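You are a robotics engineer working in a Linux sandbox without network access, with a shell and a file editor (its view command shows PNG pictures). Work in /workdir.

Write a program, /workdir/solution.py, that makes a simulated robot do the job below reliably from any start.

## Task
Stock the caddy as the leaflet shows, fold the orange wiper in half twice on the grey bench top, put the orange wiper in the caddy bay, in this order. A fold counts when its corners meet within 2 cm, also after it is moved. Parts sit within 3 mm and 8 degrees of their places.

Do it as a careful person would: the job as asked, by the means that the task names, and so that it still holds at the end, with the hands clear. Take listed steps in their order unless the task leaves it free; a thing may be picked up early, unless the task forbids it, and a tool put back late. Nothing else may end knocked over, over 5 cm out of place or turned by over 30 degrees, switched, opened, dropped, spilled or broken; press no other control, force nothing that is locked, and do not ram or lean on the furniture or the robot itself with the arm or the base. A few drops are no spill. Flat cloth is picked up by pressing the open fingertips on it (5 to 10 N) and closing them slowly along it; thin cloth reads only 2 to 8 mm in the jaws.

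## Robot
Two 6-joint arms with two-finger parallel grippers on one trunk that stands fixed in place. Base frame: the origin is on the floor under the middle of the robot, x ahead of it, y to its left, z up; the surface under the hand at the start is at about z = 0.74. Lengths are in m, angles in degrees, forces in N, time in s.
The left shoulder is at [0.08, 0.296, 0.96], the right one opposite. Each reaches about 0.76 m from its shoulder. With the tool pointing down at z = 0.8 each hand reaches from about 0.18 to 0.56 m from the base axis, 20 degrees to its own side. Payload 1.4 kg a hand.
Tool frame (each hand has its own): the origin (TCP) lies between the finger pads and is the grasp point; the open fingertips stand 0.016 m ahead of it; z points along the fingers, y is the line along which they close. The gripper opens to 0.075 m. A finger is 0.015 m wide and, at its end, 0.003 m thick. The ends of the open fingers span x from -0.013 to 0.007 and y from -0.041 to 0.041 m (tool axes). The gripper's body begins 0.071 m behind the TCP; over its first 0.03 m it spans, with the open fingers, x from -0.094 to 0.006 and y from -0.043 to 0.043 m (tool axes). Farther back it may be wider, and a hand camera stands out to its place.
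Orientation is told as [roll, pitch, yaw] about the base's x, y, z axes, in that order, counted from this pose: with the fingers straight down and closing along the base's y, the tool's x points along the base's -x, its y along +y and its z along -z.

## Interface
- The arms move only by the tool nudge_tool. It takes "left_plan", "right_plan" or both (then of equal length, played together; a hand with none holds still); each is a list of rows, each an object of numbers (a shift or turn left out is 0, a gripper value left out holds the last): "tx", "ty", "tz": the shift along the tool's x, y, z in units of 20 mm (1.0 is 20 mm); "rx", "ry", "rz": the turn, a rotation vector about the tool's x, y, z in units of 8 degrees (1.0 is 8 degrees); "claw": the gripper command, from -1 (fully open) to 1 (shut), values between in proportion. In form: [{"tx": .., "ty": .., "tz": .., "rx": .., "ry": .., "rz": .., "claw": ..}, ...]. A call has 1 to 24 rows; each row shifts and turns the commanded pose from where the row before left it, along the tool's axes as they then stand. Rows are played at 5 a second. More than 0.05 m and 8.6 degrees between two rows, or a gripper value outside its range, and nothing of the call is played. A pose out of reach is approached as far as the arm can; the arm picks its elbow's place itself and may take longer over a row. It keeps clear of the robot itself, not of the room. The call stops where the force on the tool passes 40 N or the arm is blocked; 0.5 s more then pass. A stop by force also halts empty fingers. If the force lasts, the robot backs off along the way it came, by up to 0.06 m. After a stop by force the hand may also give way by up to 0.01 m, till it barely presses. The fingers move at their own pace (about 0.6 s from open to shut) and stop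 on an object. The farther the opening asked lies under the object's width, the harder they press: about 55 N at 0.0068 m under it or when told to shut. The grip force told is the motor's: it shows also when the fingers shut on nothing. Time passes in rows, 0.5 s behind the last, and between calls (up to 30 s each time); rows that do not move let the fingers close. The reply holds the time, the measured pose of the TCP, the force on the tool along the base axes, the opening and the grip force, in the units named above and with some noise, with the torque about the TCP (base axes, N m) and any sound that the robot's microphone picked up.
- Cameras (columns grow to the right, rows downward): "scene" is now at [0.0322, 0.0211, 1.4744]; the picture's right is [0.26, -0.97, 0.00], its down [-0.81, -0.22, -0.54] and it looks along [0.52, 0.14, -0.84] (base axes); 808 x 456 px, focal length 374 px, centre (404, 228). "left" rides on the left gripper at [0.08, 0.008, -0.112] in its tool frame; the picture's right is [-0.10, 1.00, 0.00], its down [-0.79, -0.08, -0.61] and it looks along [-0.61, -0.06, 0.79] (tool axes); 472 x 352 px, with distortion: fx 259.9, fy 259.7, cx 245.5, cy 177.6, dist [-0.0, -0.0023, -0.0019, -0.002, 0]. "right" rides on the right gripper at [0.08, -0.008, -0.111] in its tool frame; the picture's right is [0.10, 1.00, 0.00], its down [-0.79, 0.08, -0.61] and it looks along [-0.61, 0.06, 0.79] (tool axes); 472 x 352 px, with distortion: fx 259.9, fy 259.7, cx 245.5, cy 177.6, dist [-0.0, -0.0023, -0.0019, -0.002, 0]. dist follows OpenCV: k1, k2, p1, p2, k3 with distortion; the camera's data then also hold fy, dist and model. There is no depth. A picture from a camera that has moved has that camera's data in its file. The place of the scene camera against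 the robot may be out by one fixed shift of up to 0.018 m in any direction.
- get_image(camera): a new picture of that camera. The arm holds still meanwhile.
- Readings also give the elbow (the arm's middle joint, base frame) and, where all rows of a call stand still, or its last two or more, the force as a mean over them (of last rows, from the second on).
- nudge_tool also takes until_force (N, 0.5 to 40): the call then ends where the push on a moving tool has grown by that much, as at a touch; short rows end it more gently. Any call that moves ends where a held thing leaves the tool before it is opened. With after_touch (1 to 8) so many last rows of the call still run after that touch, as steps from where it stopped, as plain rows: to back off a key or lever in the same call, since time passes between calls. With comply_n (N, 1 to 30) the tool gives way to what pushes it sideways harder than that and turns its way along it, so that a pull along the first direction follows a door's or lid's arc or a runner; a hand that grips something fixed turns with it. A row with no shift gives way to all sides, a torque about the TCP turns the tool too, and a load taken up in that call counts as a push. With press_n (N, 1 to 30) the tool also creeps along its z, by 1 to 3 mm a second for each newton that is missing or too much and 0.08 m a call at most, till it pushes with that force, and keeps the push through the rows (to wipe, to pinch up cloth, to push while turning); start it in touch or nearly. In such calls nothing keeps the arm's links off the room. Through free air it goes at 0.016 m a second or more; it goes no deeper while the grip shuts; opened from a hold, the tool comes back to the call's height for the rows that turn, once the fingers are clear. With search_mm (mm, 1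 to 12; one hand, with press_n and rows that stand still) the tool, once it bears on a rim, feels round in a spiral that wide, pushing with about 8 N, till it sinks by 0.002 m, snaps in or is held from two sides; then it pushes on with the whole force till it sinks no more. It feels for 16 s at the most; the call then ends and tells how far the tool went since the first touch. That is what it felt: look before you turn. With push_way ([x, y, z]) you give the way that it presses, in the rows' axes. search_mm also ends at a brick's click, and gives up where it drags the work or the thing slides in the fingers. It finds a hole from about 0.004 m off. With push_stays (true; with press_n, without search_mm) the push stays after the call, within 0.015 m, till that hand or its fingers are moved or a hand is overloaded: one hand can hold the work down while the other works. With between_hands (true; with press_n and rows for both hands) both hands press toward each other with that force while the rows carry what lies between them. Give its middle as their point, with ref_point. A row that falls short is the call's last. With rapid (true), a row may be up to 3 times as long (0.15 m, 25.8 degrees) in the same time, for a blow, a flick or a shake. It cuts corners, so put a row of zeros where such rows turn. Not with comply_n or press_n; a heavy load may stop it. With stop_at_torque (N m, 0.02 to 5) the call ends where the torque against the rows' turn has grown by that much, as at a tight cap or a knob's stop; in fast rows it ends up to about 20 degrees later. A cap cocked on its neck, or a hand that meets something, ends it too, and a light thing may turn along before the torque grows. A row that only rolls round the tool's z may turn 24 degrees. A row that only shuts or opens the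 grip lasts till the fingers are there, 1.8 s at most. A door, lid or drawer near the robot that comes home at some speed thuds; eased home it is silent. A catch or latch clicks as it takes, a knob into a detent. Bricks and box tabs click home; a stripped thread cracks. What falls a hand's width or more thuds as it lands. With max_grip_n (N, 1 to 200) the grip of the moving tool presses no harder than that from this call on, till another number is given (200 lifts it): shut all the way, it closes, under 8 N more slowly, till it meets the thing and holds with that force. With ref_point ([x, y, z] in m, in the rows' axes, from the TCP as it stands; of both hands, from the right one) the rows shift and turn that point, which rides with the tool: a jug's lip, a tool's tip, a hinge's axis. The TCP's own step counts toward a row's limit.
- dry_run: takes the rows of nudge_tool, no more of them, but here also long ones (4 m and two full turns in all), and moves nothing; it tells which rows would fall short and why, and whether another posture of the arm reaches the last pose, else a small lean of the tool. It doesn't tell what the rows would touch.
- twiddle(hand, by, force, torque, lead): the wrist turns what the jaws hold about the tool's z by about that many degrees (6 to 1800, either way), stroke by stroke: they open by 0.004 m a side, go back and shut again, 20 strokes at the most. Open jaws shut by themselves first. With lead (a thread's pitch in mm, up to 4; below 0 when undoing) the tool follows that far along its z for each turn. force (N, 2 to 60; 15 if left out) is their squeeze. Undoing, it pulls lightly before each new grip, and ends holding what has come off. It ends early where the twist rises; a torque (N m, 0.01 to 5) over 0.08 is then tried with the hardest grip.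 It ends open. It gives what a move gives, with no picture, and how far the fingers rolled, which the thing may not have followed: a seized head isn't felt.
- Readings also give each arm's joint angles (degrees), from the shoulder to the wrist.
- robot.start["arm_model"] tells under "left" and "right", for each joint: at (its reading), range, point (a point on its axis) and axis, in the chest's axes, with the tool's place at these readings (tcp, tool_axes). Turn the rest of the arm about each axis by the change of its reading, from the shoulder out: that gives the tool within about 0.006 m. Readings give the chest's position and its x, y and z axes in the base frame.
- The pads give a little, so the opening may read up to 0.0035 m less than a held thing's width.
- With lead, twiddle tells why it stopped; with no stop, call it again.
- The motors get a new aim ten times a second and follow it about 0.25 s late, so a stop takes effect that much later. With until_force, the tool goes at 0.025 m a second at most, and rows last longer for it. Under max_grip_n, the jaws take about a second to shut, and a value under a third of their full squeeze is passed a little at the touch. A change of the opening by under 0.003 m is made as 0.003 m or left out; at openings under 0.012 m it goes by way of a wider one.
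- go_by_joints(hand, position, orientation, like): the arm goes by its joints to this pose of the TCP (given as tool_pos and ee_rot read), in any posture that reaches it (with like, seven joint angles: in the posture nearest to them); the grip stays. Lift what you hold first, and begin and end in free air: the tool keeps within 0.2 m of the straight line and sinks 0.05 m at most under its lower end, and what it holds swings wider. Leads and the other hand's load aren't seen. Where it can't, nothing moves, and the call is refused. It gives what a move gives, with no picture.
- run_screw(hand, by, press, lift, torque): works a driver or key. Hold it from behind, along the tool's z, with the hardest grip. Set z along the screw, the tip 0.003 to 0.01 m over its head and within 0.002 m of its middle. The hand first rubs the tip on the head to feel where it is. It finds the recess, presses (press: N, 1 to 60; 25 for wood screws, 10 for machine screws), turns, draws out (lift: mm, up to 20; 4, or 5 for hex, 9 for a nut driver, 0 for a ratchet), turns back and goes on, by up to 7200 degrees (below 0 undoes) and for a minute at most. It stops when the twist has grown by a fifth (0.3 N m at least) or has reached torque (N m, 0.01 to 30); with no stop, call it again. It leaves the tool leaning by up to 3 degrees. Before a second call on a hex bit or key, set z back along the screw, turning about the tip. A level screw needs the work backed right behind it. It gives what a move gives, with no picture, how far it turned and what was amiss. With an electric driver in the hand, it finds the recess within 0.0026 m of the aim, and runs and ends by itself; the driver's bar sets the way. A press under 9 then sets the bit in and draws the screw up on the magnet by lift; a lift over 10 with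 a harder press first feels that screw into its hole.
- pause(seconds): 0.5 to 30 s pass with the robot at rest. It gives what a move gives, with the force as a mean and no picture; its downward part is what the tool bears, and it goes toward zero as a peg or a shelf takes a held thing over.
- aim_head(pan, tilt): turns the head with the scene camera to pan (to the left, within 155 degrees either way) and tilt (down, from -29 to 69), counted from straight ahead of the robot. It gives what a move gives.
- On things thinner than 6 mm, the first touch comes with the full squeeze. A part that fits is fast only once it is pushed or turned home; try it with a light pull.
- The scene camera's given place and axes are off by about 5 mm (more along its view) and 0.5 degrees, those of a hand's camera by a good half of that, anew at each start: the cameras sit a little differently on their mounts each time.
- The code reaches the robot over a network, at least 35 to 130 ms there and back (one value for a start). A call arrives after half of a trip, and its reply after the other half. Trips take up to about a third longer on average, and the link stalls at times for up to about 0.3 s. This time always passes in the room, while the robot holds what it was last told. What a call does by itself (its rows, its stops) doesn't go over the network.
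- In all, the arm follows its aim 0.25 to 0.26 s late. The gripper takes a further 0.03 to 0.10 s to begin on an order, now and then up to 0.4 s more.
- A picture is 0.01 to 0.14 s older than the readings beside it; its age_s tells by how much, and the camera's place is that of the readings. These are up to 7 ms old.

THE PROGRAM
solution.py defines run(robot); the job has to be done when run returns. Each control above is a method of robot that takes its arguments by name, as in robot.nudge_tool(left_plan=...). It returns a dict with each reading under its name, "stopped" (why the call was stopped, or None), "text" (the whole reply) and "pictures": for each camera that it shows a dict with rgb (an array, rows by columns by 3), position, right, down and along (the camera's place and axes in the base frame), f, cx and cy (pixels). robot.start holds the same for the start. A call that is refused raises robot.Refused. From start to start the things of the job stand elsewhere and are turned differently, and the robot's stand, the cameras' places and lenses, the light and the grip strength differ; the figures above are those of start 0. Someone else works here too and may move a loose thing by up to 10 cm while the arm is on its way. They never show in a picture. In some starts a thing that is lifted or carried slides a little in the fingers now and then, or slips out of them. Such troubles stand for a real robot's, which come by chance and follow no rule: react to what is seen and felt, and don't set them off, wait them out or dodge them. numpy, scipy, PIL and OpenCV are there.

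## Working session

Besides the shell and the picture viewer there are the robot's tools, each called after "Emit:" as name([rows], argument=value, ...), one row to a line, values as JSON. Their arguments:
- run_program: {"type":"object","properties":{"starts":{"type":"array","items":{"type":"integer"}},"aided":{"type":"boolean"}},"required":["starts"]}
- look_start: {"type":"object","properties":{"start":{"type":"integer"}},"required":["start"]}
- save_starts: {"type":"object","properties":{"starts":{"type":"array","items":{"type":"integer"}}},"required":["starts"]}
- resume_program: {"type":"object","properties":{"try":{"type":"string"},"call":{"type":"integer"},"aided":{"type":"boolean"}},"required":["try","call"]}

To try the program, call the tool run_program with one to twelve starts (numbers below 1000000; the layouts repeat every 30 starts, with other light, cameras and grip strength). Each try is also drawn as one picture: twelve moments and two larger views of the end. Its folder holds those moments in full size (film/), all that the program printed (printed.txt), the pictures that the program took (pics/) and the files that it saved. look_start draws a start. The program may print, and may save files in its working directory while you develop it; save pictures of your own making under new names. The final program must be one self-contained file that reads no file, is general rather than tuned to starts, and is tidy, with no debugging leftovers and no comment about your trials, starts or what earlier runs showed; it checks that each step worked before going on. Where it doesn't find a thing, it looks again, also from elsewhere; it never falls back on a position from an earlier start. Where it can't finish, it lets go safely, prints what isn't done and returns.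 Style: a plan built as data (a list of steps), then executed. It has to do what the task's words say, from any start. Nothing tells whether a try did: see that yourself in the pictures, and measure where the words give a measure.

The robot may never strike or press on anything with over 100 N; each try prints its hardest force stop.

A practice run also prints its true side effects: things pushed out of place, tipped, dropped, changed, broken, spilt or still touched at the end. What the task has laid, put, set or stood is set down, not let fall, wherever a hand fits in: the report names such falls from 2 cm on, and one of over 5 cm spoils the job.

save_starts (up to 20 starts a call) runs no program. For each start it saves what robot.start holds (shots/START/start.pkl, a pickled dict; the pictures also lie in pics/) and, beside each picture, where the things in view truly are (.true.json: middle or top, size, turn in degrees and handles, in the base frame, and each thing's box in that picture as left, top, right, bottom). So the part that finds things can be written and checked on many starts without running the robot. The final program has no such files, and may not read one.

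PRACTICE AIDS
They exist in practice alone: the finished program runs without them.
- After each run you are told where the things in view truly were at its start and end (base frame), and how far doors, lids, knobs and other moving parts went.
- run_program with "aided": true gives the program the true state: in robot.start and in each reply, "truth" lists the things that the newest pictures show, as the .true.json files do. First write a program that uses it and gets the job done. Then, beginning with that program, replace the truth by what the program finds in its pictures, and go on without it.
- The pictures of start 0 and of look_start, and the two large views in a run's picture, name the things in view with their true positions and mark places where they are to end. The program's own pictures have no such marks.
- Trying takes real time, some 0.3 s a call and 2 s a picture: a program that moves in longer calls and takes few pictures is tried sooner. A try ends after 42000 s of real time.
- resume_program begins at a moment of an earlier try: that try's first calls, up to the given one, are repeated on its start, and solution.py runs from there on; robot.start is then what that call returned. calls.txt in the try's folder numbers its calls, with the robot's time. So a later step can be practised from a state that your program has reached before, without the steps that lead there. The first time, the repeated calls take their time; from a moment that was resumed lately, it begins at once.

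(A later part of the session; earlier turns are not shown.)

```bash
cd /workdir/dev; cat src/60_wiper.py src/64_spreading.py
```

```text
# ---------------------------------------------------------------- seeing the wiper

WIPER_SIDE = 0.292
WIPER_Z = BENCH_Z + 0.002
WIPER_CHART = Chart((0.10, -0.85), (0.90, 0.40), 0.001)


def wiper_cover(view):
    """For each pixel the share that the wiper takes up."""
    red, green, blue = np.moveaxis(view.smooth + 5, -1, 0)
    orange = (red > 2.0 * blue) & (red > 1.45 * green) & (green > 1.27 * blue)
    core = ndimage.binary_opening(orange, np.ones((4, 4)))
    if core.sum() < 250:
        raise Trouble("the wiper is not seen")
    warm = view.rgb[..., 1] - view.rgb[..., 2]
    usual = blurred(warm * core, 4) / np.maximum(blurred(core, 4), 1e-6)
    usual = np.where(ndimage.binary_dilation(core, iterations=12), usual, np.inf)
    return np.where(core, 1, np.clip(warm / np.maximum(usual, 0.5 * np.median(warm[core])), 0, 1)).astype(np.float32)


@dataclass
class Corner:
    """Where two straight stretches of an outline meet: their directions from there, their lengths."""

    point: np.ndarray
    ways: np.ndarray
    lengths: np.ndarray
    blunt: float
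    index: int

    @property
    def angle(self):
        return np.degrees(np.arccos(self.ways[0] @ self.ways[1]))


def line_through(points):
    """The middle and direction of the line that fits points, and their greatest distance from it."""
    offsets = points - points.mean(0)
    way = np.linalg.svd(offsets, full_matrices=False)[2][0]
    return points.mean(0), way * np.sign(way @ offsets[-1]), np.abs(np.cross(offsets, way)[:, 2]).max()


def crossing(a, a_way, b, b_way):
    return a + a_way * np.cross(b - a, b_way)[2] / np.cross(a_way, b_way)[2]


class Outline:
    """The wiper's outline as if it all lay at one height, counter-clockwise from above.

    With near, it is the outline of the piece that shows most around that point.
    """

    def __init__(self, view, near=None, z=WIPER_Z):
        pixels = view.project(WIPER_CHART.points(z))
        self.seen = ~cover(view, grow=3, arms=False)(WIPER_CHART.points(z))
        mask = (view.sample(pixels, blurred(wiper_cover(view), 0.5)) > 0.5) & self.seen
        around = True if near is None else np.linalg.norm(WIPER_CHART.points(near[2]) - near, axis=-1) < 0.07
        self.mask = ndimage.binary_fill_holes(largest_patch(mask, around))
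        if self.mask.sum() < 1000:
            raise Trouble("the wiper is not on the bench")
        border = cv2.findContours(self.mask.astype(np.uint8), cv2.RETR_EXTERNAL, cv2.CHAIN_APPROX_NONE)[0][0]
        places = ndimage.gaussian_filter1d(WIPER_CHART.place(border[:, 0, ::-1]), 1.5, axis=0, mode="wrap")
        run = np.cumsum(np.linalg.norm(places - np.roll(places, 1, 0), axis=1))
        even = np.arange(0, run[-1], 0.001)
        self.points = np.c_[np.stack([np.interp(even, run, each) for each in places.T], 1), np.full(len(even), z)]
        self.sure = WIPER_CHART.read(ndimage.minimum_filter(self.seen, 7), self.points) > 0.5
        self.sure &= ~cover(view)(self.points)
        self.area = self.mask.sum() * WIPER_CHART.cell**2
        self.middle = at_height(WIPER_CHART.place(np.argwhere(self.mask).mean(0)), z)

    def farthest(self, heading):
        return self.points[(self.points @ level(heading)).argmax()]

    def inward_at(self, tip):
        """The heading from a tip of the outline into the cloth."""
        return heading_of(self.points[np.linalg.norm(self.points - tip, axis=1) < 0.03].mean(0) - tip)

    @cached_property
    def depth(self):
        return ndimage.distance_transform_edt(self.mask) * WIPER_CHART.cell

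    @cached_property
    def corners(self):
        before, after = (unit(np.roll(self.points, shift, 0) - self.points) for shift in (20, -20))
        bend = np.degrees(np.arctan2(np.cross(-before, after)[:, 2], -(before * after).sum(1)))
        corners = []
        for index in np.flatnonzero((bend == ndimage.maximum_filter1d(bend, 41, mode="wrap")) & (bend > 45)):
            sides = [(index + way * np.arange(8, 320)) % len(bend) for way in (1, -1)]
            if not all(self.sure[side[5:22]].all() for side in sides):
                continue
            lengths = [max(n for n in range(20, 313, 4) if n == 20 or line_through(self.points[side[:n]])[2] < 0.004)
                       for side in sides]
            (a, a_way, _), (b, b_way, _) = (line_through(self.points[side[:min(n, 50)]]) for side, n in zip(sides, lengths))
            point = crossing(a, a_way, b, b_way)
            corners.append(Corner(point, np.array([a_way, b_way]), (np.array(lengths) + 8) / 1000,
                                  np.linalg.norm(self.points - point, axis=1).min(), index))
        return corners

    @cached_property
    def frame(self):
        """The corners of the four straight lines that fit best, counter-clockwise."""
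        corners = np.c_[cv2.boxPoints(cv2.minAreaRect(self.points[:, :2].astype(np.float32))), [self.middle[2]] * 4]
        corners = corners[np.argsort(heading_of(corners - self.middle))]
        for reach in (0.04, 0.015, 0.008):
            lines = []
            for start, side in zip(corners, np.roll(corners, -1, 0) - corners):
                share = (self.points - start) @ side / (side @ side)
                near = (np.abs(share - 0.5) < 0.42) & (np.abs(np.cross(self.points - start, unit(side))[:, 2]) < reach)
                lines.append(line_through(self.points[near])[:2] if near.sum() > 20 else (start, unit(side)))
            corners = np.array([crossing(*lines[k - 1], *lines[k]) for k in range(4)])
        return corners

    def misfit(self, length, width):
        """By how much the outline departs from a rectangle of this size."""
        sides = np.roll(self.frame, -1, 0) - self.frame
        lengths = np.linalg.norm(sides, axis=1)
        outside = np.cross(self.points[:, None] - self.frame, unit(sides))[..., 2].max(1)
        skew = abs(unit(sides[0] - sides[2]) @ (sides[1] - sides[3])) / 2
        dbg('misfit', lengths, round(outside.max(), 4), round(outside.min(), 4), round(skew, 4))  #dbg
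        return max(min(np.abs(lengths - np.roll([length, width] * 2, k)).max() for k in (0, 1)),
                   outside.max(), -outside.min() / 2, skew / 2)


# ---------------------------------------------------------------- spreading the wiper out

SIDE_GAP = 0.04
TIP_DEPTH = 0.019
DIAGONAL = WIPER_SIDE * np.sqrt(2)
# Ways of fingertips that lay cloth out, from hanging free to lying: the distance to go and the height, in lengths of the cloth.
LONG_WAY = [(1.22, 1.1), (1.02, 0.93), (0.79, 0.78), (0.53, 0.53), (0.27, 0.27)]


def working_corner(room):
    """Where the near left corner of the wiper is to lie: beside the caddy, in reach of both hands."""
    return np.array([max(room.front + 0.015, 0.275), min(room.caddy[1, 3] - CADDY_HALF[1] - SIDE_GAP, 0), WIPER_Z])


def pleats_near(room, outline, tip, hem=None, inset=0.011):
    """For some directions, or along a hem, the pleat nearest to a tip that has both fingertips on the cloth."""
    places = Chart(tip - 0.1, tip + 0.1, 0.002).points(WIPER_Z).reshape(-1, 3)
    places[:, 0] = np.maximum(places[:, 0], max(room.front + 0.012, 0.262))
    pinches, inward = [], outline.inward_at(tip)
    headings = inward + np.arange(-75, 90, 30) if hem is None else [heading_of(hem * (hem @ level(inward)))]
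    for way in level(np.array(headings)):
        draw = way * PLEAT_OPENING / 2
        inside = np.minimum(*(WIPER_CHART.read(outline.depth, places + side * draw) for side in (-1, 1)))
        costs = np.linalg.norm(places - tip, axis=1) + 5 * np.maximum(inset - inside, 0)
        pinches.append(Pinch(places[costs.argmin()], way, drift=draw, cost=costs.min() / 0.01))
    return pinches


def gathers_near(room, outline, tip):
    """For some directions the pinch that stands astride a tip and pushes its edges together."""
    offsets = outline.points[np.linalg.norm(outline.points - tip, axis=1) < 0.03] - tip
    pinches = []
    for turn, facing in product((0, -15, 15, -30, 30), (1, -1)):
        ahead, across = level(outline.inward_at(tip) + turn + np.array([0, 90]))
        depth = TIP_DEPTH - 0.004 * facing
        sides = offsets[offsets @ ahead < depth + 0.002] @ across
        place = at_height(tip + (depth - 0.008) * ahead + across * (sides.min() + sides.max()) / 2, BENCH_Z)
        pinches.append(Pinch(place, across, max(np.ptp(sides), 0.02) + 0.016, 0.008 * ahead, facing * ahead,
                             (turn / 12) ** 2, weight=4.5))
    return pinches


def take_tips(rig, room, outline, wanted, pinches_near):
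    """Pinch tips of the outline where a look from close by shows them; tells the heading of the cloth from each hand's own."""
    idle = next((arm.balls for hand, arm in rig.arms.items() if hand not in wanted), None)
    pinches = {hand: pinches_near(room, outline, tip) for hand, tip in wanted.items()}
    holds = choose_holds(room, pinches, idle)
    hover_over(rig, room, holds, 0.06)
    for hand, tip in wanted.items():
        closer = Outline(rig.look(hand), holds[hand].pinch.place)
        near = np.linalg.norm(closer.points - tip, axis=1) < 0.035
        if not near.any():
            raise Trouble("the wiper is not where it was")
        nearest = np.flatnonzero(near)[(closer.points[near] @ level(outline.inward_at(tip))).argmin()]
        dbg('closer', hand, tip[:2], np.round(1e3 * (closer.points[nearest] - tip)[:2]), closer.sure[nearest])  #dbg
        if closer.sure[nearest] and pinches_near is gathers_near:
            pinches[hand] = gathers_near(room, closer, closer.points[nearest])
        elif closer.sure[nearest]:
            pinches[hand] = [pinch.moved(pose_of(closer.points[nearest] - tip)) for pinch in pinches[hand]]
        pinches[hand] = [replace(pinch, facing=level(holds[hand].heading)) for pinch in pinches[hand]
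                         if pinch.facing is None or pinch.facing @ level(holds[hand].heading) > 0]
    holds = choose_holds(room, pinches, idle)
    hover_over(rig, room, holds, 0.03)
    close_on(rig, holds)
    return {hand: outline.inward_at(tip) - holds[hand].heading for hand, tip in wanted.items()}


def take_one_ply(rig, room, hand, heading, choices):
    """Pinch the tip that points toward a heading; again and in other ways while that takes no ply or several."""
    for left, pinches_near in reversed(list(enumerate(reversed(choices)))):
        outline = Outline(rig.look("scene"))
        try:
            twists = take_tips(rig, room, outline, {hand: outline.farthest(heading)}, pinches_near)
            if rig.arms[hand].opening < ONE_PLY or not left:
                return twists
        except Trouble:
            if not left:
                raise
        let_go(rig, room, [hand])


def track_to(end, heading, length, way):
    return np.array([at_height(end - length * back * level(heading), WIPER_Z + length * up) for back, up in way] + [end])


def stretch(rig):
    """Draw the hands apart until the cloth between them is taut."""
    gain = 1
    while gain > 0.011 and span_of(rig) < DIAGONAL - 0.03:
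        before = span_of(rig)
        rig.shift({"right": 0.022 * level(-90)}, step=0.012)
        gain = span_of(rig) - before
        dbg('stretch', round(before, 3), round(gain, 3), [arm.force[1] for arm in rig.arms.values()], [arm.opening for arm in rig.arms.values()])  #dbg


def lay_out(rig, room, twists, end, heading, length):
    """Lift held cloth of a length until it hangs free and draw it out toward a heading, with the hands turned to let it trail.

    The left hand, or else the right one, comes down at the end; two hands keep the cloth taut between them.
    """
    track, both = track_to(end, heading, length, LONG_WAY), len(twists) == 2
    track[0, 2] = max(track[0, 2], WIPER_Z + 0.31)
    aside, axes = {"left": 0 * UP, "right": both * span_of(rig) * level(-90)}, {}
    for hand, twist in twists.items():
        radials = heading_of(track + aside[hand] - arm_root(hand))
        trail, most = heading + 180 + 45 * both * SIDE[hand] * np.cos(np.radians(heading)), 100 - np.ptp(radials) / 2
        axes[hand] = tool_axes(radials.mean() + np.clip(wrapped(trail - twist - radials.mean()), -most, most), 0)
    carry_wiper(rig, room, {hand: track[0] + aside[hand] for hand in twists}, axes)
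    if both:
        stretch(rig)
        aside["right"] = (span_of(rig) - 0.004) * level(-90)
    rig.look('scene'); W('hanging')  #dbg
    lead_wiper(rig, room, {hand: track[1:] + aside[hand] for hand in twists}, axes)


def lay_hem(rig, room, twists, heading):
    """Lay cloth that both hands hold by a hem out flat, away from the robot or toward it, and let go."""
    lay_out(rig, room, twists, working_corner(room) + ([0.29, -0.02, 0.02] if heading == 0 else [0.02, -0.03, 0.015]), heading, 0.255)
    let_go(rig, room)
    room.trailed = 180 - heading


def unfold(rig, room, heading):
    """Open the cloth corner by corner: what trails behind when it is drawn out is one of its own corners."""
    start, length = working_corner(room) + 0.015 * UP, DIAGONAL - TIP_DEPTH
    for count in range(5):
        twists = take_one_ply(rig, room, "right", heading, (gathers_near, pleats_near))
        lay_out(rig, room, twists, start + [0.12, -0.07 - length, 0], -90, length - 0.02)
        offsets = Outline(rig.look("scene")).points - tips(rig)["right"]
        trailing = offsets[np.linalg.norm(offsets, axis=1).argmax()]
        heading = heading_of(trailing)
        dbg('# drawn', np.linalg.norm(trailing)); W('drawn')  #dbg
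        if np.linalg.norm(trailing) > length - 0.055 - 0.015 * count:
            break
        let_go(rig, room)
    else:
        raise Trouble("the wiper does not fall open")
    twists |= take_one_ply(rig, room, "left", heading, (gathers_near, pleats_near))
    lay_out(rig, room, twists, start + [0.02, -0.03, 0], 180, DIAGONAL / 2)
    let_go(rig, room, ["right"])
    rig.look('scene'); dbg('# triangle'); W('triangle')  #dbg
    twists |= take_one_ply(rig, room, "right", 0, [partial(pleats_near, inset=inset) for inset in (0.02, 0.04, 0.011)])
    lay_hem(rig, room, twists, 0)


def tip_cost(room, corner):
    """How little a tip of the outline promises to be one of the cloth's own corners."""
    return corner.blunt / 0.01 + abs(corner.angle - 90) / 20 + 0.03 / corner.lengths.min() + 5 * (corner.point[0] < room.front)


def rate_hem(room, outline, left, right):
    """How little two tips promise to be the ends of one hem, and the heading that the cloth is best laid out to from them."""
    span = right.point - left.point
    count = (right.index - left.index) % len(outline.points)
    rims = np.split(np.roll(outline.points, -left.index, 0) - left.point, [count])
    near, far = (np.abs(np.cross(rim, unit(span))[:, 2]).max() for rim in rims)
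    cost = min(near, far) / 0.015 + abs(np.linalg.norm(span) - WIPER_SIDE) / 0.02 + tip_cost(room, left) + tip_cost(room, right)
    return cost + (wrapped(heading_of(span) + 90) / 70) ** 4 + 4 * (near < far), 180 * (near < far)


def hem_to_smooth(room, outline):
    """The heading and the ends for the most promising hem that the hands can take, or None."""
    hems = [(*rate_hem(room, outline, *pair), *(corner.point for corner in pair)) for pair in permutations(outline.corners, 2)]
    for cost, heading, left, right in sorted(hems, key=lambda hem: hem[0]):
        dbg('hem cost', round(cost, 1), heading, left, right)  #dbg
        if cost > 11 or outline.area < 0.04:
            return None
        if best_holds(room, {hand: pleats_near(room, outline, tip, right - left) for hand, tip in zip(SIDE, (left, right))})[0]:
            return heading, left, right


def fetch_back(rig, room, outline):
    """Take cloth that lies on the caddy, or where its tips cannot be had, to the free part of the bench."""
    places = outline.middle + np.r_[np.zeros((1, 3)), 0.04 * level(np.arange(0, 360, 60))] + 0.006 * UP
    pleats = [Pinch(place, level(heading), cost=1e3 * np.sum((place - outline.middle) ** 2))
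              for place in places[WIPER_CHART.read(outline.depth, places) > 0.015] for heading in range(0, 180, 30)]
    holds = choose_holds(room, {"right": pleats}, rig.arms["left"].balls)
    hover_over(rig, room, holds, 0.05)
    close_on(rig, holds)
    lay_out(rig, room, {"right": 90 - holds["right"].heading}, working_corner(room) + [0.12, -0.3, 0.015], -90, 0.22)
    let_go(rig, room)


def spread_wiper(rig, room, outline):
    """One go at getting the cloth flat, by the means that its outline and the goes so far suggest."""
    room.trailed = None
    near, hem, goes = near_hem(outline, 0.03), hem_to_smooth(room, outline), room.goes
    holds = near and outline.area > 0.45 * WIPER_SIDE**2 and hem_holds(room, near, edge_gathers)
    if outline.middle[1] > room.caddy[1, 3] - CADDY_HALF[1] or goes[-3:] == ["unfold"] * 3:
        goes.append("fetch")
        fetch_back(rig, room, outline)
    elif holds and goes[-3:] != ["draw back"] * 3:
        goes.append("draw back")
        draw_back(rig, room, near, holds)
    elif hem and goes[-3:] != ["smooth"] * 3:
        goes.append("smooth")
        heading, left, right = hem
        twists = take_tips(rig, room, outline, {"left": left, "right": right}, partial(pleats_near, hem=right - left))
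        lay_hem(rig, room, twists, heading)
    else:
        best = min(outline.corners, key=lambda corner: tip_cost(room, corner), default=None)
        goes.append("unfold")
        unfold(rig, room, heading_of(best.point - outline.middle) if goes[:-1] and best else -125)
```

```bash
cd /workdir/dev; cat src/00_head.py src/10_arm.py; cat dbg.py; cat mix.py; cat B.sh
```

```text
"""Stock the press care caddy, fold the orange wiper twice and lay it in the caddy's bay.

Lengths are in metres and angles in degrees unless a name says otherwise. A pose is a
4 x 4 matrix in the base frame. The arms' readings are some degrees off, so the program
first fits their errors to pictures of the caddy's deck and then works in corrected poses.
"""

from contextlib import suppress
from dataclasses import dataclass, field, replace
from functools import cached_property, lru_cache, partial
from itertools import permutations, product, repeat

import cv2
import numpy as np
from scipy import ndimage
from scipy.optimize import least_squares
from scipy.spatial.distance import cdist
from scipy.spatial.transform import Rotation

BENCH_Z = 0.74
UP = np.array([0.0, 0.0, 1.0])


class Trouble(Exception):
    """A step could not be done."""


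# ---------------------------------------------------------------- poses


def pose_of(point, axes=np.eye(3)):
    pose = np.eye(4)
    pose[:3, :3], pose[:3, 3] = axes, point
    return pose


def small_motion(six):
    """The pose given by a shift and a rotation vector in radians."""
    return pose_of(six[:3], Rotation.from_rotvec(six[3:6]).as_matrix())


def turn_about_z(angle):
    return small_motion([0, 0, 0, 0, 0, np.radians(angle)])


def six_of(pose):
    return np.r_[pose[:3, 3], Rotation.from_matrix(pose[:3, :3]).as_rotvec()]


def between(start, end):
    """The end pose as seen from the start pose."""
    return np.linalg.solve(start, end)


def carry(pose, points):
    return np.asarray(points) @ pose[:3, :3].T + pose[:3, 3]


def shifted(pose, by):
    return pose_of(pose[:3, 3] + by, pose[:3, :3])


def blend(start, end, share):
    turn = Rotation.from_matrix(start[:3, :3].T @ end[:3, :3]).as_rotvec()
    axes = start[:3, :3] @ Rotation.from_rotvec(turn * share).as_matrix()
    return pose_of(start[:3, 3] + share * (end[:3, 3] - start[:3, 3]), axes)


def gap(start, end):
    """Distance and angle between two poses."""
    six = six_of(between(start, end))
    return np.linalg.norm(six[:3]), np.degrees(np.linalg.norm(six[3:]))


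def unit(vector):
    vector = np.asarray(vector, float)
    return vector / np.maximum(np.linalg.norm(vector, axis=-1, keepdims=True), 1e-12)


def level(heading):
    """The level unit vector with this heading."""
    angle = np.radians(heading)
    return np.stack([np.cos(angle), np.sin(angle), 0 * angle], -1)


def heading_of(vector):
    return np.degrees(np.arctan2(vector[..., 1], vector[..., 0]))


def wrapped(angle):
    return (angle + 180) % 360 - 180


def at_height(point, z):
    return np.array([point[0], point[1], z])


def tool_axes(heading, lean, roll=0.0):
    """Axes of a tool whose fingers lean from straight down toward a heading."""
    angles = np.stack(np.broadcast_arrays(roll, -np.asarray(lean), heading), -1)
    return Rotation.from_euler("xyz", angles, degrees=True).as_matrix() * [-1, 1, -1]


def tool_pose(point, heading, lean, roll=0.0):
    return pose_of(point, tool_axes(heading, lean, roll))


# ---------------------------------------------------------------- the arms

SIDE = {"left": 1.0, "right": -1.0}
SHOULDER_OUT, UPPER_ARM, FOREARM, WRIST, HAND, TCP_ASIDE = 0.02, 0.264, 0.2522, 0.074, 0.1666, 0.044
FOREARM_BEND = np.radians(13.76)
JOINT_RANGE = np.array([[-148, 173], [-88, 118], [2, 175], [-88, 88], [2, 178], [-118, 118]], float)
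PLAY = 0.16
# For each joint: the angle that its friction makes it trail by, and its stiffness in N m per radian.
FRICTION = np.array([0.22, 0.68, 0.52, 0.25, 0.24, 0.28])
STIFFNESS = np.array([80.0, 80.0, 80.0, 11.0, 11.0, 10.0])
FULL_OPENING = 0.075
FINGER_END = np.array([0.0, 0.0, 0.016])
CAMERA_PLACE = np.array([0.08, 0.0, -0.112])
# A finger from its tip up: z, the x of its sloping edge, its thickness.
FINGER_SHAPE = [(0.014, -0.010, 0.003), (0.005, -0.018, 0.004), (-0.005, -0.027, 0.005), (-0.015, -0.036, 0.007),
                (-0.027, -0.047, 0.012), (-0.040, -0.060, 0.017), (-0.057, -0.090, 0.023)]


def arm_root(hand):
    return np.array([0.06, 0.3 * SIDE[hand], 0.96])


def solve_arm(hand, points, axes):
    """Joint angles for tool points and axes, and the length that the arm has to spare."""
    side = SIDE[hand]
    tool_x, tool_z = axes[..., :, 0], axes[..., :, 2]
    wrist = points - TCP_ASIDE * tool_x - HAND * tool_z - arm_root(hand)
    swing = heading_of(wrist)
    out, across = level(swing), level(swing + 90)
    pitch = np.arctan2((tool_z * out).sum(-1), tool_z[..., 2] + 0 * swing) % (2 * np.pi)
    far = (wrist * out).sum(-1) - WRIST * np.sin(pitch) - SHOULDER_OUT
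    high = wrist[..., 2] - WRIST * np.cos(pitch)
    span = np.hypot(far, high)
    bend = np.arccos(np.clip((span**2 - UPPER_ARM**2 - FOREARM**2) / (2 * UPPER_ARM * FOREARM), -1, 1))
    shoulder = np.arctan2(far, high) - np.arctan2(FOREARM * np.sin(bend), UPPER_ARM + FOREARM * np.cos(bend))
    elbow = bend + FOREARM_BEND
    rest_x = np.cos(pitch)[..., None] * out - np.sin(pitch)[..., None] * UP
    twist = np.arctan2((np.cross(rest_x, tool_x) * tool_z).sum(-1), (rest_x * tool_x).sum(-1))
    sideways = np.pi / 2 + side * np.arcsin(np.clip((tool_z * across).sum(-1), -1, 1))
    angles = [-side * np.radians(swing), shoulder, elbow, pitch - shoulder - elbow, sideways, -side * twist]
    return np.degrees(np.stack(angles, -1)), UPPER_ARM + FOREARM - span


def joints_at(hand, pose):
    return solve_arm(hand, pose[:3, 3], pose[:3, :3])[0]


def arm_points(hand, angles):
    """The shoulder, the elbow and the two wrist points at these joint angles."""
    out = level(-SIDE[hand] * angles[..., :1])
    pitches = np.cumsum(np.radians(angles[..., 1:4]), -1) - [0, FOREARM_BEND, 0]
    links = (np.sin(pitches)[..., None] * out + np.cos(pitches)[..., None] * UP) * [[UPPER_ARM], [FOREARM], [WRIST]]
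    return np.cumsum(np.concatenate([arm_root(hand) + SHOULDER_OUT * out, links], -2), -2)


def pose_at(hand, angles):
    side = SIDE[hand]
    points = arm_points(hand, angles)
    sideways, twist = np.radians(angles[4:])
    along, across = unit(points[3] - points[2]), level(90 - side * angles[0])
    tool_z = np.sin(sideways) * along - side * np.cos(sideways) * across
    rest_x = np.cross(across, along)
    tool_x = np.cos(twist) * rest_x - side * np.sin(twist) * np.cross(tool_z, rest_x)
    axes = np.stack([tool_x, np.cross(tool_z, tool_x), tool_z], 1)
    return pose_of(points[3] + HAND * tool_z + TCP_ASIDE * tool_x, axes)


def hand_balls(hand, opening):
    """Balls that fill the hand, in the tool's frame: rows of x, y, z and radius."""
    balls = []
    for z, far_x, thick in FINGER_SHAPE:
        for x in np.linspace(0.007 - thick / 2, far_x + thick / 2, 2 + int((0.007 - far_x) / 0.014)):
            balls += [(x, side * (opening + thick) / 2, z, thick / 2) for side in (-1, 1)]
    balls += [(x, y, -0.076, 0.014) for x in (-0.082, -0.044, -0.006) for y in (-0.034, -0.011, 0.011, 0.034)]
    balls += [(-TCP_ASIDE, 0, z, 0.032) for z in (-0.11, -0.14, -0.17)]
    balls += [(x, 0.004 * SIDE[hand], -0.118, 0.008) for x in (0.005, 0.025, 0.045, 0.06)]
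    return np.array(balls + [(0.084, 0.008 * SIDE[hand], -0.117, 0.019)])


def lowest_of(pose):
    """The height of the open hand's lowest point."""
    balls = hand_balls("left", FULL_OPENING)
    return (carry(pose, balls[:, :3])[:, 2] - balls[:, 3]).min()


def reading_error(hand, read, errors, slack=0.0):
    """The motion that takes a pose as read to the real one.

    errors holds six joint offsets and the small motion by which the arm's root is off; slack is
    where the first joint stands in its play. The other joints sag under the arm's weight.
    """
    angles = joints_at(hand, read)
    points = arm_points(hand, angles)
    out = (points - points[0]) @ level(-SIDE[hand] * angles[0])
    sag = [slack, 0.45 * out[1:].sum(), 0, 3.8 * (out[3] - out[2]), -0.2 * np.tanh((angles[4] - 90) / 15), 0]
    root = pose_of(arm_root(hand))
    real = root @ small_motion(errors[6:]) @ between(root, pose_at(hand, angles + errors[:6] + sag))
    return real @ np.linalg.inv(pose_at(hand, angles))


def give_under(hand, angles, force):
    """By how much the joints give way when the fingertips press with a force."""
    tips = [carry(pose_at(hand, angles + turn), FINGER_END) for turn in np.r_[np.zeros((1, 6)), 0.01 * np.eye(6)]]
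    return np.degrees((tips[1:] - tips[0]) @ force / np.radians(0.01) / STIFFNESS)


@dataclass
class Arm:
    """What is known of one arm: its readings, its fitted errors and how it is commanded.

    The command lies beyond the aimed joint angles by lag, which overcomes the joints' friction.
    """

    hand: str
    errors: np.ndarray = field(default_factory=lambda: np.zeros(12))
    camera_error: np.ndarray = field(default_factory=lambda: np.eye(4))
    lag: np.ndarray = field(default_factory=lambda: np.zeros(6))
    aim: np.ndarray = None
    command: np.ndarray = None
    read: np.ndarray = None
    angles: np.ndarray = None
    force: np.ndarray = None
    opening: float = FULL_OPENING
    slack: float = 0.0

    def take(self, reply, way=()):
        """Take over the readings after the arm has come along a way of joint angles."""
        roll, pitch, yaw = reply[f"{self.hand}_ee_rot"]
        self.read = tool_pose(reply[f"{self.hand}_tool_pos"], yaw, -pitch, roll)
        angles = joints_at(self.hand, self.read)
        if self.angles is not None:
            between_ends = [each[0] for each in way if abs(each[0] - angles[0]) > 0.5]
            for change in np.diff([self.angles[0], *between_ends, angles[0]]):
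                self.slack = np.clip(self.slack - change, -PLAY, PLAY)
        self.angles = angles
        self.force = np.array(reply.get(f"{self.hand}_mean force", reply[f"{self.hand}_contact_force"]))
        self.opening = reply[f"{self.hand}_opening"]

    def rebase(self, lag):
        """Reckon the command anew from the readings."""
        self.aim, self.lag = self.angles, lag
        self.command = pose_at(self.hand, self.angles + lag)

    def steps(self, poses, forces):
        """For each pose as read: the aim, the lag and the command that presses with a force."""
        aim, lag = self.aim, self.lag
        for pose, force in zip(poses, forces):
            before, aim = aim, joints_at(self.hand, pose)
            lag = np.clip(lag + 10 * (aim - before), np.minimum(lag, -FRICTION), np.maximum(lag, FRICTION))
            give = 0 if force is None else give_under(self.hand, aim, force)
            yield aim, lag, pose_at(self.hand, aim + lag + give)

    def error_at(self, read):
        return reading_error(self.hand, read, self.errors, self.slack)

    def as_read(self, real):
        read = real
        for _ in range(3):
            read = np.linalg.solve(self.error_at(read), real)
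        return read

    def leeway(self, points, axes):
        """The length and the least joint angle that the arm has to spare at real tool points and axes."""
        root = pose_of(arm_root(self.hand))
        back = root @ np.linalg.inv(root @ small_motion(self.errors[6:]))
        angles, spare = solve_arm(self.hand, carry(back, points), back[:3, :3] @ axes)
        lowest, highest = JOINT_RANGE[:, 0] + np.maximum(self.errors[:6], 0), JOINT_RANGE[:, 1] + np.minimum(self.errors[:6], 0)
        return spare, np.minimum(angles - lowest, highest - angles).min(-1)

    def reaches(self, points, axes, spare=0.012, angle=4.0):
        length_left, angle_left = self.leeway(points, axes)
        return (length_left > spare) & (angle_left > angle)

    @property
    def pose(self):
        return self.error_at(self.read) @ self.read

    @property
    def point(self):
        return self.pose[:3, 3]

    @property
    def balls(self):
        return balls_at(self.hand, self.pose, self.opening)


def claw_for(opening):
    return float(np.clip(1 - 2 * opening / FULL_OPENING, -1, 1))


def row_between(start, end):
    six = six_of(between(start, end))
    values = np.r_[six[:3] / 0.02, np.degrees(six[3:]) / 8]
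    return dict(zip(("tx", "ty", "tz", "rx", "ry", "rz"), values.tolist()))


def spread(starts, goals, step, turn):
    """Equally many evenly spaced poses for several hands, from their starts to their goals."""
    gaps = np.array([gap(start, goal) for start, goal in zip(starts, goals)])
    count = max(1, int(np.ceil((gaps / [step, turn]).max() - 1e-6)))
    return [[blend(start, goal, (k + 1) / count) for k in range(count)] for start, goal in zip(starts, goals)]


class Rig:
    """The robot, moved and read in corrected poses."""

    def __init__(self, robot):
        self.robot = robot
        self.arms = {hand: Arm(hand) for hand in SIDE}
        self.scene_error = np.eye(4)
        self.take(robot.start)
        for arm in self.arms.values():
            arm.rebase(arm.lag)

    def take(self, reply, ways=None):
        for hand, arm in self.arms.items():
            arm.take(reply, (ways or {}).get(hand, ()))
        return reply

    def play(self, ways, openings=None, forces=None, rest=0, touching=False, **options):
        """Take hands through equally many poses as read; tells why it stopped, if it did.

        openings and forces hold, for some of the hands, one value for each pose. The next move
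        makes up for what a hand has fallen short by, unless it presses or may be touching something.
        """
        openings, forces = openings or {}, forces or {}
        steps = {hand: list(self.arms[hand].steps(way, forces.get(hand, [None] * len(way)))) for hand, way in ways.items()}
        plans, lasts = {hand: [] for hand in ways}, [self.arms[hand].command for hand in ways]
        for index, commands in enumerate(zip(*([command for _, _, command in each] for each in steps.values()))):
            for hand, last, poses in zip(ways, lasts, spread(lasts, commands, 0.049, 8.5)):
                jaws = {"claw": claw_for(openings[hand][index])} if hand in openings else {}
                plans[hand] += [{**row_between(*pair), **jaws} for pair in zip([last] + poses, poses)]
            lasts = commands
        before = {hand: self.arms[hand].angles for hand in ways}
        total = len(next(iter(plans.values()))) + rest
        for part in np.array_split(np.arange(total), -(-total // 24)):
            rows = {f"{hand}_plan": [(plan + [{}] * rest)[k] for k in part] for hand, plan in plans.items()}
            reply = self.robot.nudge_tool(**rows, **options)
            stopped = reply["stopped"] or ("out of reach" if "out of reach" in reply["text"] else None)
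            if stopped:
                break
        self.take(reply, {hand: [aim for aim, _, _ in each] for hand, each in steps.items() if not stopped})
        for hand, each in steps.items():
            arm = self.arms[hand]
            arm.aim, arm.lag, arm.command = each[-1]
            dbg_move(self, hand, reply, options)  #dbg
            if stopped:
                arm.rebase(np.zeros(6))
            elif hand not in forces and not touching:
                moved = (np.abs(arm.angles - before[hand]) > 0.1) & (np.abs(arm.lag) >= FRICTION)
                lag = np.clip(joints_at(hand, arm.command) - arm.angles, -1.6 * FRICTION, 1.6 * FRICTION)
                arm.rebase(lag + 0.25 * moved * (np.sign(arm.lag) * FRICTION - lag))
        return stopped

    def glide(self, ways, step=0.038, jaws=None, **options):
        """Take hands through equally many poses as read, in steps of a length; jaws tells their openings."""
        fine = {hand: [pose_at(hand, self.arms[hand].aim)] for hand in ways}
        for goals in zip(*ways.values()):
            for hand, poses in zip(ways, spread([each[-1] for each in fine.values()], goals, step, min(7.0, 400 * step))):
                fine[hand] += poses
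        openings = {hand: [opening] * len(fine[hand]) for hand, opening in (jaws or {}).items()}
        return self.play({hand: poses[1:] for hand, poses in fine.items()}, openings, **options)

    def move(self, ways, **options):
        return self.glide({hand: [self.arms[hand].as_read(pose) for pose in way] for hand, way in ways.items()},
                          **options)

    def shift(self, shifts, **options):
        return self.move({hand: [shifted(self.arms[hand].pose, by)] for hand, by in shifts.items()}, **options)

    def settle(self, poses, within=0.001, tries=3, **options):
        """Move hands to poses, and again where they have come to rest beside them."""
        for _ in range(tries):
            off = {hand: [pose] for hand, pose in poses.items()
                   if (np.array(gap(self.arms[hand].pose, pose)) > (within, 0.7)).any()}
            if off:
                halves = {hand: [blend(self.arms[hand].pose, way[0], 0.6)] + way for hand, way in off.items()}
                self.move(halves, **options)

    def press(self, ways, forces, openings=None, **options):
        """Take hands through poses in touch with something, one row each, while they press with forces."""
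        return self.play({hand: [self.arms[hand].as_read(pose) for pose in way] for hand, way in ways.items()},
                         openings, forces, **options)

    def swing(self, goals, **options):
        """Take hands to poses by turning their joints evenly, never sinking below both ends."""
        ways = {}
        for hand, goal in goals.items():
            arm = self.arms[hand]
            last = arm.as_read(goal)
            way = [pose_at(hand, arm.aim + share * (joints_at(hand, last) - arm.aim)) for share in (0.25, 0.5, 0.75)]
            floor = min(lowest_of(arm.read), lowest_of(last))
            ways[hand] = [shifted(pose, UP * max(0, floor - lowest_of(pose))) for pose in way] + [last]
        return self.glide(ways, **options)

    def look(self, camera):
        view = View(self.robot.get_image(camera=camera)["pictures"][camera])
        if camera == "scene":
            view.pose = view.given @ self.scene_error
        else:
            arm = self.arms[camera]
            view.read, view.slack, view.tool, view.opening = arm.read, arm.slack, arm.pose, arm.opening
            view.pose = arm.error_at(arm.read) @ view.given @ arm.camera_error
        view.arms_in_view = [arm.balls for hand, arm in self.arms.items() if hand != camera]
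        dbg_view(self, camera, view)  #dbg
        return view

# ---- dev only
import pickle as _pk, time as _time, os as _os
np.set_printoptions(precision=4, suppress=True, linewidth=200)
class _D: n=0; t0=_time.time(); truth={}; calls=0; time=0; on=True; last=None; tag=''
def dbg(*a):
    if _D.on: print(f'[{_time.time()-_D.t0:.0f}s c{_D.calls} t{_D.time}]',*a,file=open('log.txt','a'))
    else: print(*a)
def dbg_move(rig,hand,reply,options):
    arm=rig.arms[hand]
    print(f'c{_D.calls} t{reply["time"]}',hand,'at',arm.point,'off',np.round((arm.read[:3,3]-pose_at(hand,arm.aim)[:3,3])*1e3,1),np.round(arm.angles-arm.aim,2),'F',arm.force,'open',arm.opening,options,reply['stopped'],
          [l for l in reply['text'].split('\n') if not l.startswith(('left_','right_','time:','chest','head pan')) and 'joints allow' not in l],file=open('moves.txt','a'))
def dbg_view(rig,camera,view):
    view.n=_D.n; d=dict(vars(view)); d['rgb']=np.clip(np.round(view.rgb),0,255).astype(np.uint8)
    view.n=_D.n
    _pk.dump(dict(view=d,cam=camera,truth=_D.truth,calls=_D.calls),open(f'v{_D.n:03d}_{camera}.pkl','wb')); _D.n+=1
def dbg_save(name,**k):
    if _D.on: _pk.dump(k,open(f's{_D.n:03d}_{name}.pkl','wb'))
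def dbg_img(name,im):
    if _D.on: cv2.imwrite(f'i{_D.n:03d}_{name}.png',np.clip(im,0,255).astype(np.uint8)[...,::-1])
class Rec:
    def __init__(s,r):
        s._r=r; s.start=r.start; s.Refused=r.Refused; s._t(r.start)
    def _t(s,rep):
        _D.last=rep; _D.time=rep.get('time',_D.time)
        _D.truth={**_D.truth,**{t['name']:t for t in rep.get('truth') or []}}
    def __getattr__(s,n):
        def f(**k):
            rep=getattr(s._r,n)(**k); _D.calls+=1; s._t(rep); return rep
        return f
def load_view(f):
    d=_pk.load(open(f,'rb')); v=View.__new__(View); v.arms_in_view=[]; vars(v).update(d['view']); v.rgb=v.rgb.astype(np.float32); v.truth=d['truth']; v.cam=d['cam']; v.calls=d['calls']; v.n=f[-14:]
    if int(f.split('/')[-2].split('_')[0])<=136 and v.tool is not None: v.pose=shifted(v.pose,-0.001*UP); v.tool=shifted(v.tool,-0.001*UP)
    return v
def start_sig(robot):
    p=robot.start['pictures']; return tuple(np.round(np.r_[p['scene']['position'],robot.start['head pan, tilt']],3).tolist())
def dev_setup(robot,park=True):
    rig=Rig(robot); sig=start_sig(robot) if 'left' in robot.start.get('pictures',{}) else None
    if park:
        rig.swing({h:park_pose(h) for h in SIDE}); rig.take(robot.aim_head(pan=0,tilt=57))
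    if sig in _CAL or (sig is None and _USE):
        c=_CAL[sig or _USE]
        for h,a in rig.arms.items(): a.errors,a.camera_error=map(np.array,c['arms'][h])
        rig.scene_error=np.array(c['scene']); caddy=np.array(c['caddy'])
    else:
        view=rig.look('scene'); seen=find_caddy(view)
        caddy=calibrate(rig,find_room(view,rig.arms))
        rig.scene_error=fit_scene_camera(view,caddy,seen)
    dbg_save('cal',sig=sig,caddy=caddy,arms={h:(a.errors,a.camera_error) for h,a in rig.arms.items()},scene=rig.scene_error)
    _D.caddy=caddy
    return rig,caddy
def mine(points): return np.array(points)
def W(tag=''):
    if 'orange wiper' not in _D.truth: return
    w=_D.truth['orange wiper']; c=mine(w['own_corners']); dbg('wiper',tag,np.round(c,3).tolist(),w['lies_open'],w['top_z'],'sides',np.round(np.linalg.norm(c-np.roll(c,1,0),axis=1),3)); return c
def dev_room(caddy,arms=None):
    cx,cy=caddy[:2,3]
    lx,ly=_D.truth['leaflet']['centre'][:2] if 'leaflet' in _D.truth else (cx+0.35,cy-0.08)
    return Room(arms or {h:Arm(h) for h in SIDE},caddy,cx-0.19,cy+0.385,pose_of([lx,ly,BENCH_Z])@turn_about_z(_D.truth['leaflet']['yaw']+90 if 'leaflet' in _D.truth else 0)@small_motion([-0.097,0,0,0,np.radians(LEAFLET_LEAN),0]),{**{k:Part(k,at_height(carry(caddy,k.socket),BAY_Z)) for k in KINDS},**{k.name:Part(k,at_height(_D.truth[k.name]['centre'],BENCH_Z)) for k in KINDS if k.name in _D.truth}})
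def FE(tag):
    c=W(tag)
    if c is None: return
    d=lambda i,j:np.linalg.norm(c[i]-c[j]); dbg(tag,'fold1 err',np.round(min([d(0,1),d(2,3)],[d(0,3),d(1,2)],key=max),4),'all',round(max(d(i,j) for i in range(4) for j in range(i)),4))
def survey(rig,tag):
    o=Outline(rig.look('scene')); dbg('#',tag,round(o.area,4)); dbg('tips',[(np.round(c.point[:2],3).tolist(),round(c.angle),c.lengths.tolist(),round(float(c.blunt),3)) for c in o.corners]); FE('# '+tag); return o
def SE(tag):
    c=W(tag)
    if c is None: return
    pairs=min([(0,1),(3,2)],[(0,3),(1,2)],key=lambda ps:max(np.linalg.norm(c[i]-c[j]) for i,j in ps))
    u=unit(at_height(c[list(pairs[0])].mean(0)-c[list(pairs[1])].mean(0),0)); u*=np.sign(u[0]); w=np.cross(u,UP)
    dbg('strip errors (along, out)',[(np.round(c[i,:2],3).tolist(),np.round(1e3*np.array([(c[i]-c[j])@u,(c[i]-c[j])@w,c[i,2]-c[j,2]])).tolist()) for i,j in pairs])

def true_of(room,kind):
    t=_D.truth.get(kind.name); c=_D.truth.get('care caddy')
    if not t or not c: return None
    M=getattr(_D,'M',None)
    if M is None: M=_D.M=_D.caddy@np.linalg.inv(caddy_pose(*c['centre'][:2],c['yaw']+90))
    return carry(M,t['centre']),t['tilt']
def dbg_part(tag,view,room,part,*a):
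    t=true_of(room,part.kind)
    dbg(tag,getattr(view,'n',''),part.kind.name,np.round(a,2),*(() if t is None else ('err',np.round(1e3*(part.middle-t[0]),1),'tilt',round(part.tilt,1),t[1])))

def dbg_sink(tag,rig,room,seat):
    a=rig.arms['left']; p=room.held.moved(a.pose); t=true_of(room,seat.kind); fw=unit(np.cross(UP,a.pose[:3,1]))*-1; R=np.array([fw,np.cross(UP,fw),UP])
    dbg(tag,seat.kind.name[:6],'est',np.round(1e3*R@(p.foot-seat.foot),1),*(() if t is None else ('true',np.round(1e3*R@(t[0]-seat.kind.seat(_D.caddy).middle),1),'tilt',t[1])),'F',np.round(R@a.force,1),'lean',round(np.degrees(np.arccos(-a.pose[2,2]))))
def parts_loop(rig,room,until,kinds=KINDS,fresh=True):
    if fresh: survey_room(rig,room)
    dbg('SURVEY',[k.name for k in KINDS if k not in room.parts or not room.parts[k].sure])
    for k in kinds:
        for attempt in range(4):
            if is_seated(k,room) or _D.time>until: break
            try:
                stock(k,rig,room); dbg('STOCKED',k.name,is_seated(k,room))
            except Trouble as e:
                dbg('TROUBLE',k.name,e)
                try: regain_parts(rig,room)
                except Trouble as e: dbg('TROUBLE again',e)
        if room.held: break
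    dbg('PARTS',sum(is_seated(k,room) for k in KINDS))
def layout_of(robot):
    return _CAL.get(start_sig(robot),{}).get('start')
def run(robot):
    global CORNER_OPENING
    n=layout_of(robot); rig,caddy=dev_setup(robot); parts,until=ARGS
    CORNER_OPENING=0.032 if n in (25,22,0,1,5,6) else 0.04
    if n in parts or n is None:
        room=find_room(rig.look('scene'),rig.arms); room.caddy=caddy; parts_loop(rig,room,until)
        park(rig,room); rig.shift({'left':0*UP},max_grip_n=200)
    else: room=dev_room(caddy,rig.arms)
    cloth_loop(rig,room,0,until)
#!/bin/bash
# B.sh template 'args' [start] [lib]
cd /workdir/dev; (cat ${4:-loop.py}; sed "s/ARGS/$2/" $1) > cur.py; python3 build.py cur.py ${3:-25}
```

```bash
cd /workdir/dev; cat f2.py; for r in 140 141 142 143 144 145; do echo == $r; python3 f2.py $r 2>&1 | cut -c1-260; done; grep -n "BAY_\|CADDY_HALF\|DECK" src/25_things.py src/30_deck.py | head -20
```

```text
import re,glob,sys,numpy as np,ast
np.set_printoptions(precision=0,suppress=True,linewidth=200)
C=lambda l:np.array(ast.literal_eval(re.search(r'\[\[.*\]\]',l)[0]))
for f in sorted(sum([glob.glob(f'../runs/{r}*/log.txt') for r in sys.argv[1:]],[])):
    L=open(f).read().split('\n')
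    for i,l in enumerate(L):
        if 'RESULT fold2' not in l: continue
        j=max([k for k in range(i) if 'RESULT' in L[k] or '# start' in L[k]] or [0]); seg=L[j:i]
        b=C([x for x in L[:j+3] if 'wiper #' in x][-1]); o=np.argsort(-b[:,1]); ids=list(o[:2][np.argsort(b[o[:2],2])])+list(o[2:][np.argsort(-b[o[2:],2])])
        def show(c): return ' '.join(f'({1e3*p[0]:.0f},{1e3*p[1]:.0f},{1e3*p[2]:.0f})' for p in (c[ids]-c[ids[0]])[1:])
        k=next((k for k in range(i+1,len(L)) if 'RESULT' in L[k]),len(L)); nxt=L[i:k]
        g=lambda S,t:[show(C(x)) for x in S if t in x][-1:] or ['-']
        print(f.split('/')[2],re.search(r'c\d+',l)[0],'down',*g(seg,'wiper down'),'| end',*g(seg,'wiper # fold2'),'| hang',*g(nxt,'wiper hanging'),'| laid',*g(nxt,'wiper down'),'| stow',*g(nxt,'wiper # stow'))
== 140
140_start22 c43 down (-27,-14,0) (-14,-39,37) (1,-32,19) | end (-27,-13,0) (-12,8,20) (-3,-20,10) | hang (-3,-9,9) (-12,21,17) (4,7,56) | laid (-8,1,0) (-21,14,14) (-6,-24,20) | stow (-7,1,0) (-20,14,15) (-4,-23,18)
== 141
== 142
== 143
143_start1 c341 down (-5,0,-1) (29,9,10) (11,-5,17) | end (-7,-1,-1) (18,15,-1) (8,-1,5) | hang (-7,-1,6) (8,10,-8) (-2,9,13) | laid (-7,1,1) (12,21,2) (-3,9,0) | stow (-1,6,2) (9,23,0) (1,9,2)
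143_start5 c471 down (0,-4,7) (43,-27,6) (47,-26,14) | end (0,-4,7) (37,-26,4) (40,-21,4) | hang (4,16,4) (20,24,31) (22,24,25) | laid (0,9,-6) (14,6,10) (15,16,10) | stow (-10,20,0) (-9,-16,6) (0,-9,11)
== 144
== 145
145_start0 c69 down (-3,-4,1) (2,-23,33) (-7,-33,16) | end (-4,-5,0) (-4,-9,6) (-12,-31,6) | hang (10,11,-11) (8,8,22) (6,9,33) | laid (24,-6,-5) (-8,-7,0) (-15,-15,2) | stow (25,-5,-6) (-7,-9,0) (-14,-18,1)
src/25_things.py:3:CADDY_HALF = np.array([0.15, 0.10])
src/25_things.py:4:BAY_Z, DECK_Z, RIM_Z = BENCH_Z + 0.004, BENCH_Z + 0.023, BENCH_Z + 0.024
src/25_things.py:5:BAY_MIDDLE, BAY_HALF = np.array([-0.05, 0.0, 0.0]), 0.096
src/25_things.py:35:        return np.array([(0.121, 0.072)[self.row], 0.037 * (2 - self.column), DECK_Z])
src/25_things.py:62:        return Part(self, at_height(carry(caddy, self.socket), BAY_Z), seated=True)
src/30_deck.py:27:            local[:, axis] = sign * CADDY_HALF[axis]
src/30_deck.py:28:            local[:, 1 - axis] = np.linspace(-0.9, 0.9, 30) * CADDY_HALF[1 - axis]
src/30_deck.py:52:    pixels = view.project(BENCH_CHART.points(BAY_Z))
src/30_deck.py:59:    guess = np.r_[middle - BAY_MIDDLE[0] * level(heading)[:2], heading]
src/30_deck.py:262:    poses = viewpoints(room, hand, carry(room.caddy, [0.096, 0.0, DECK_Z]))
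```

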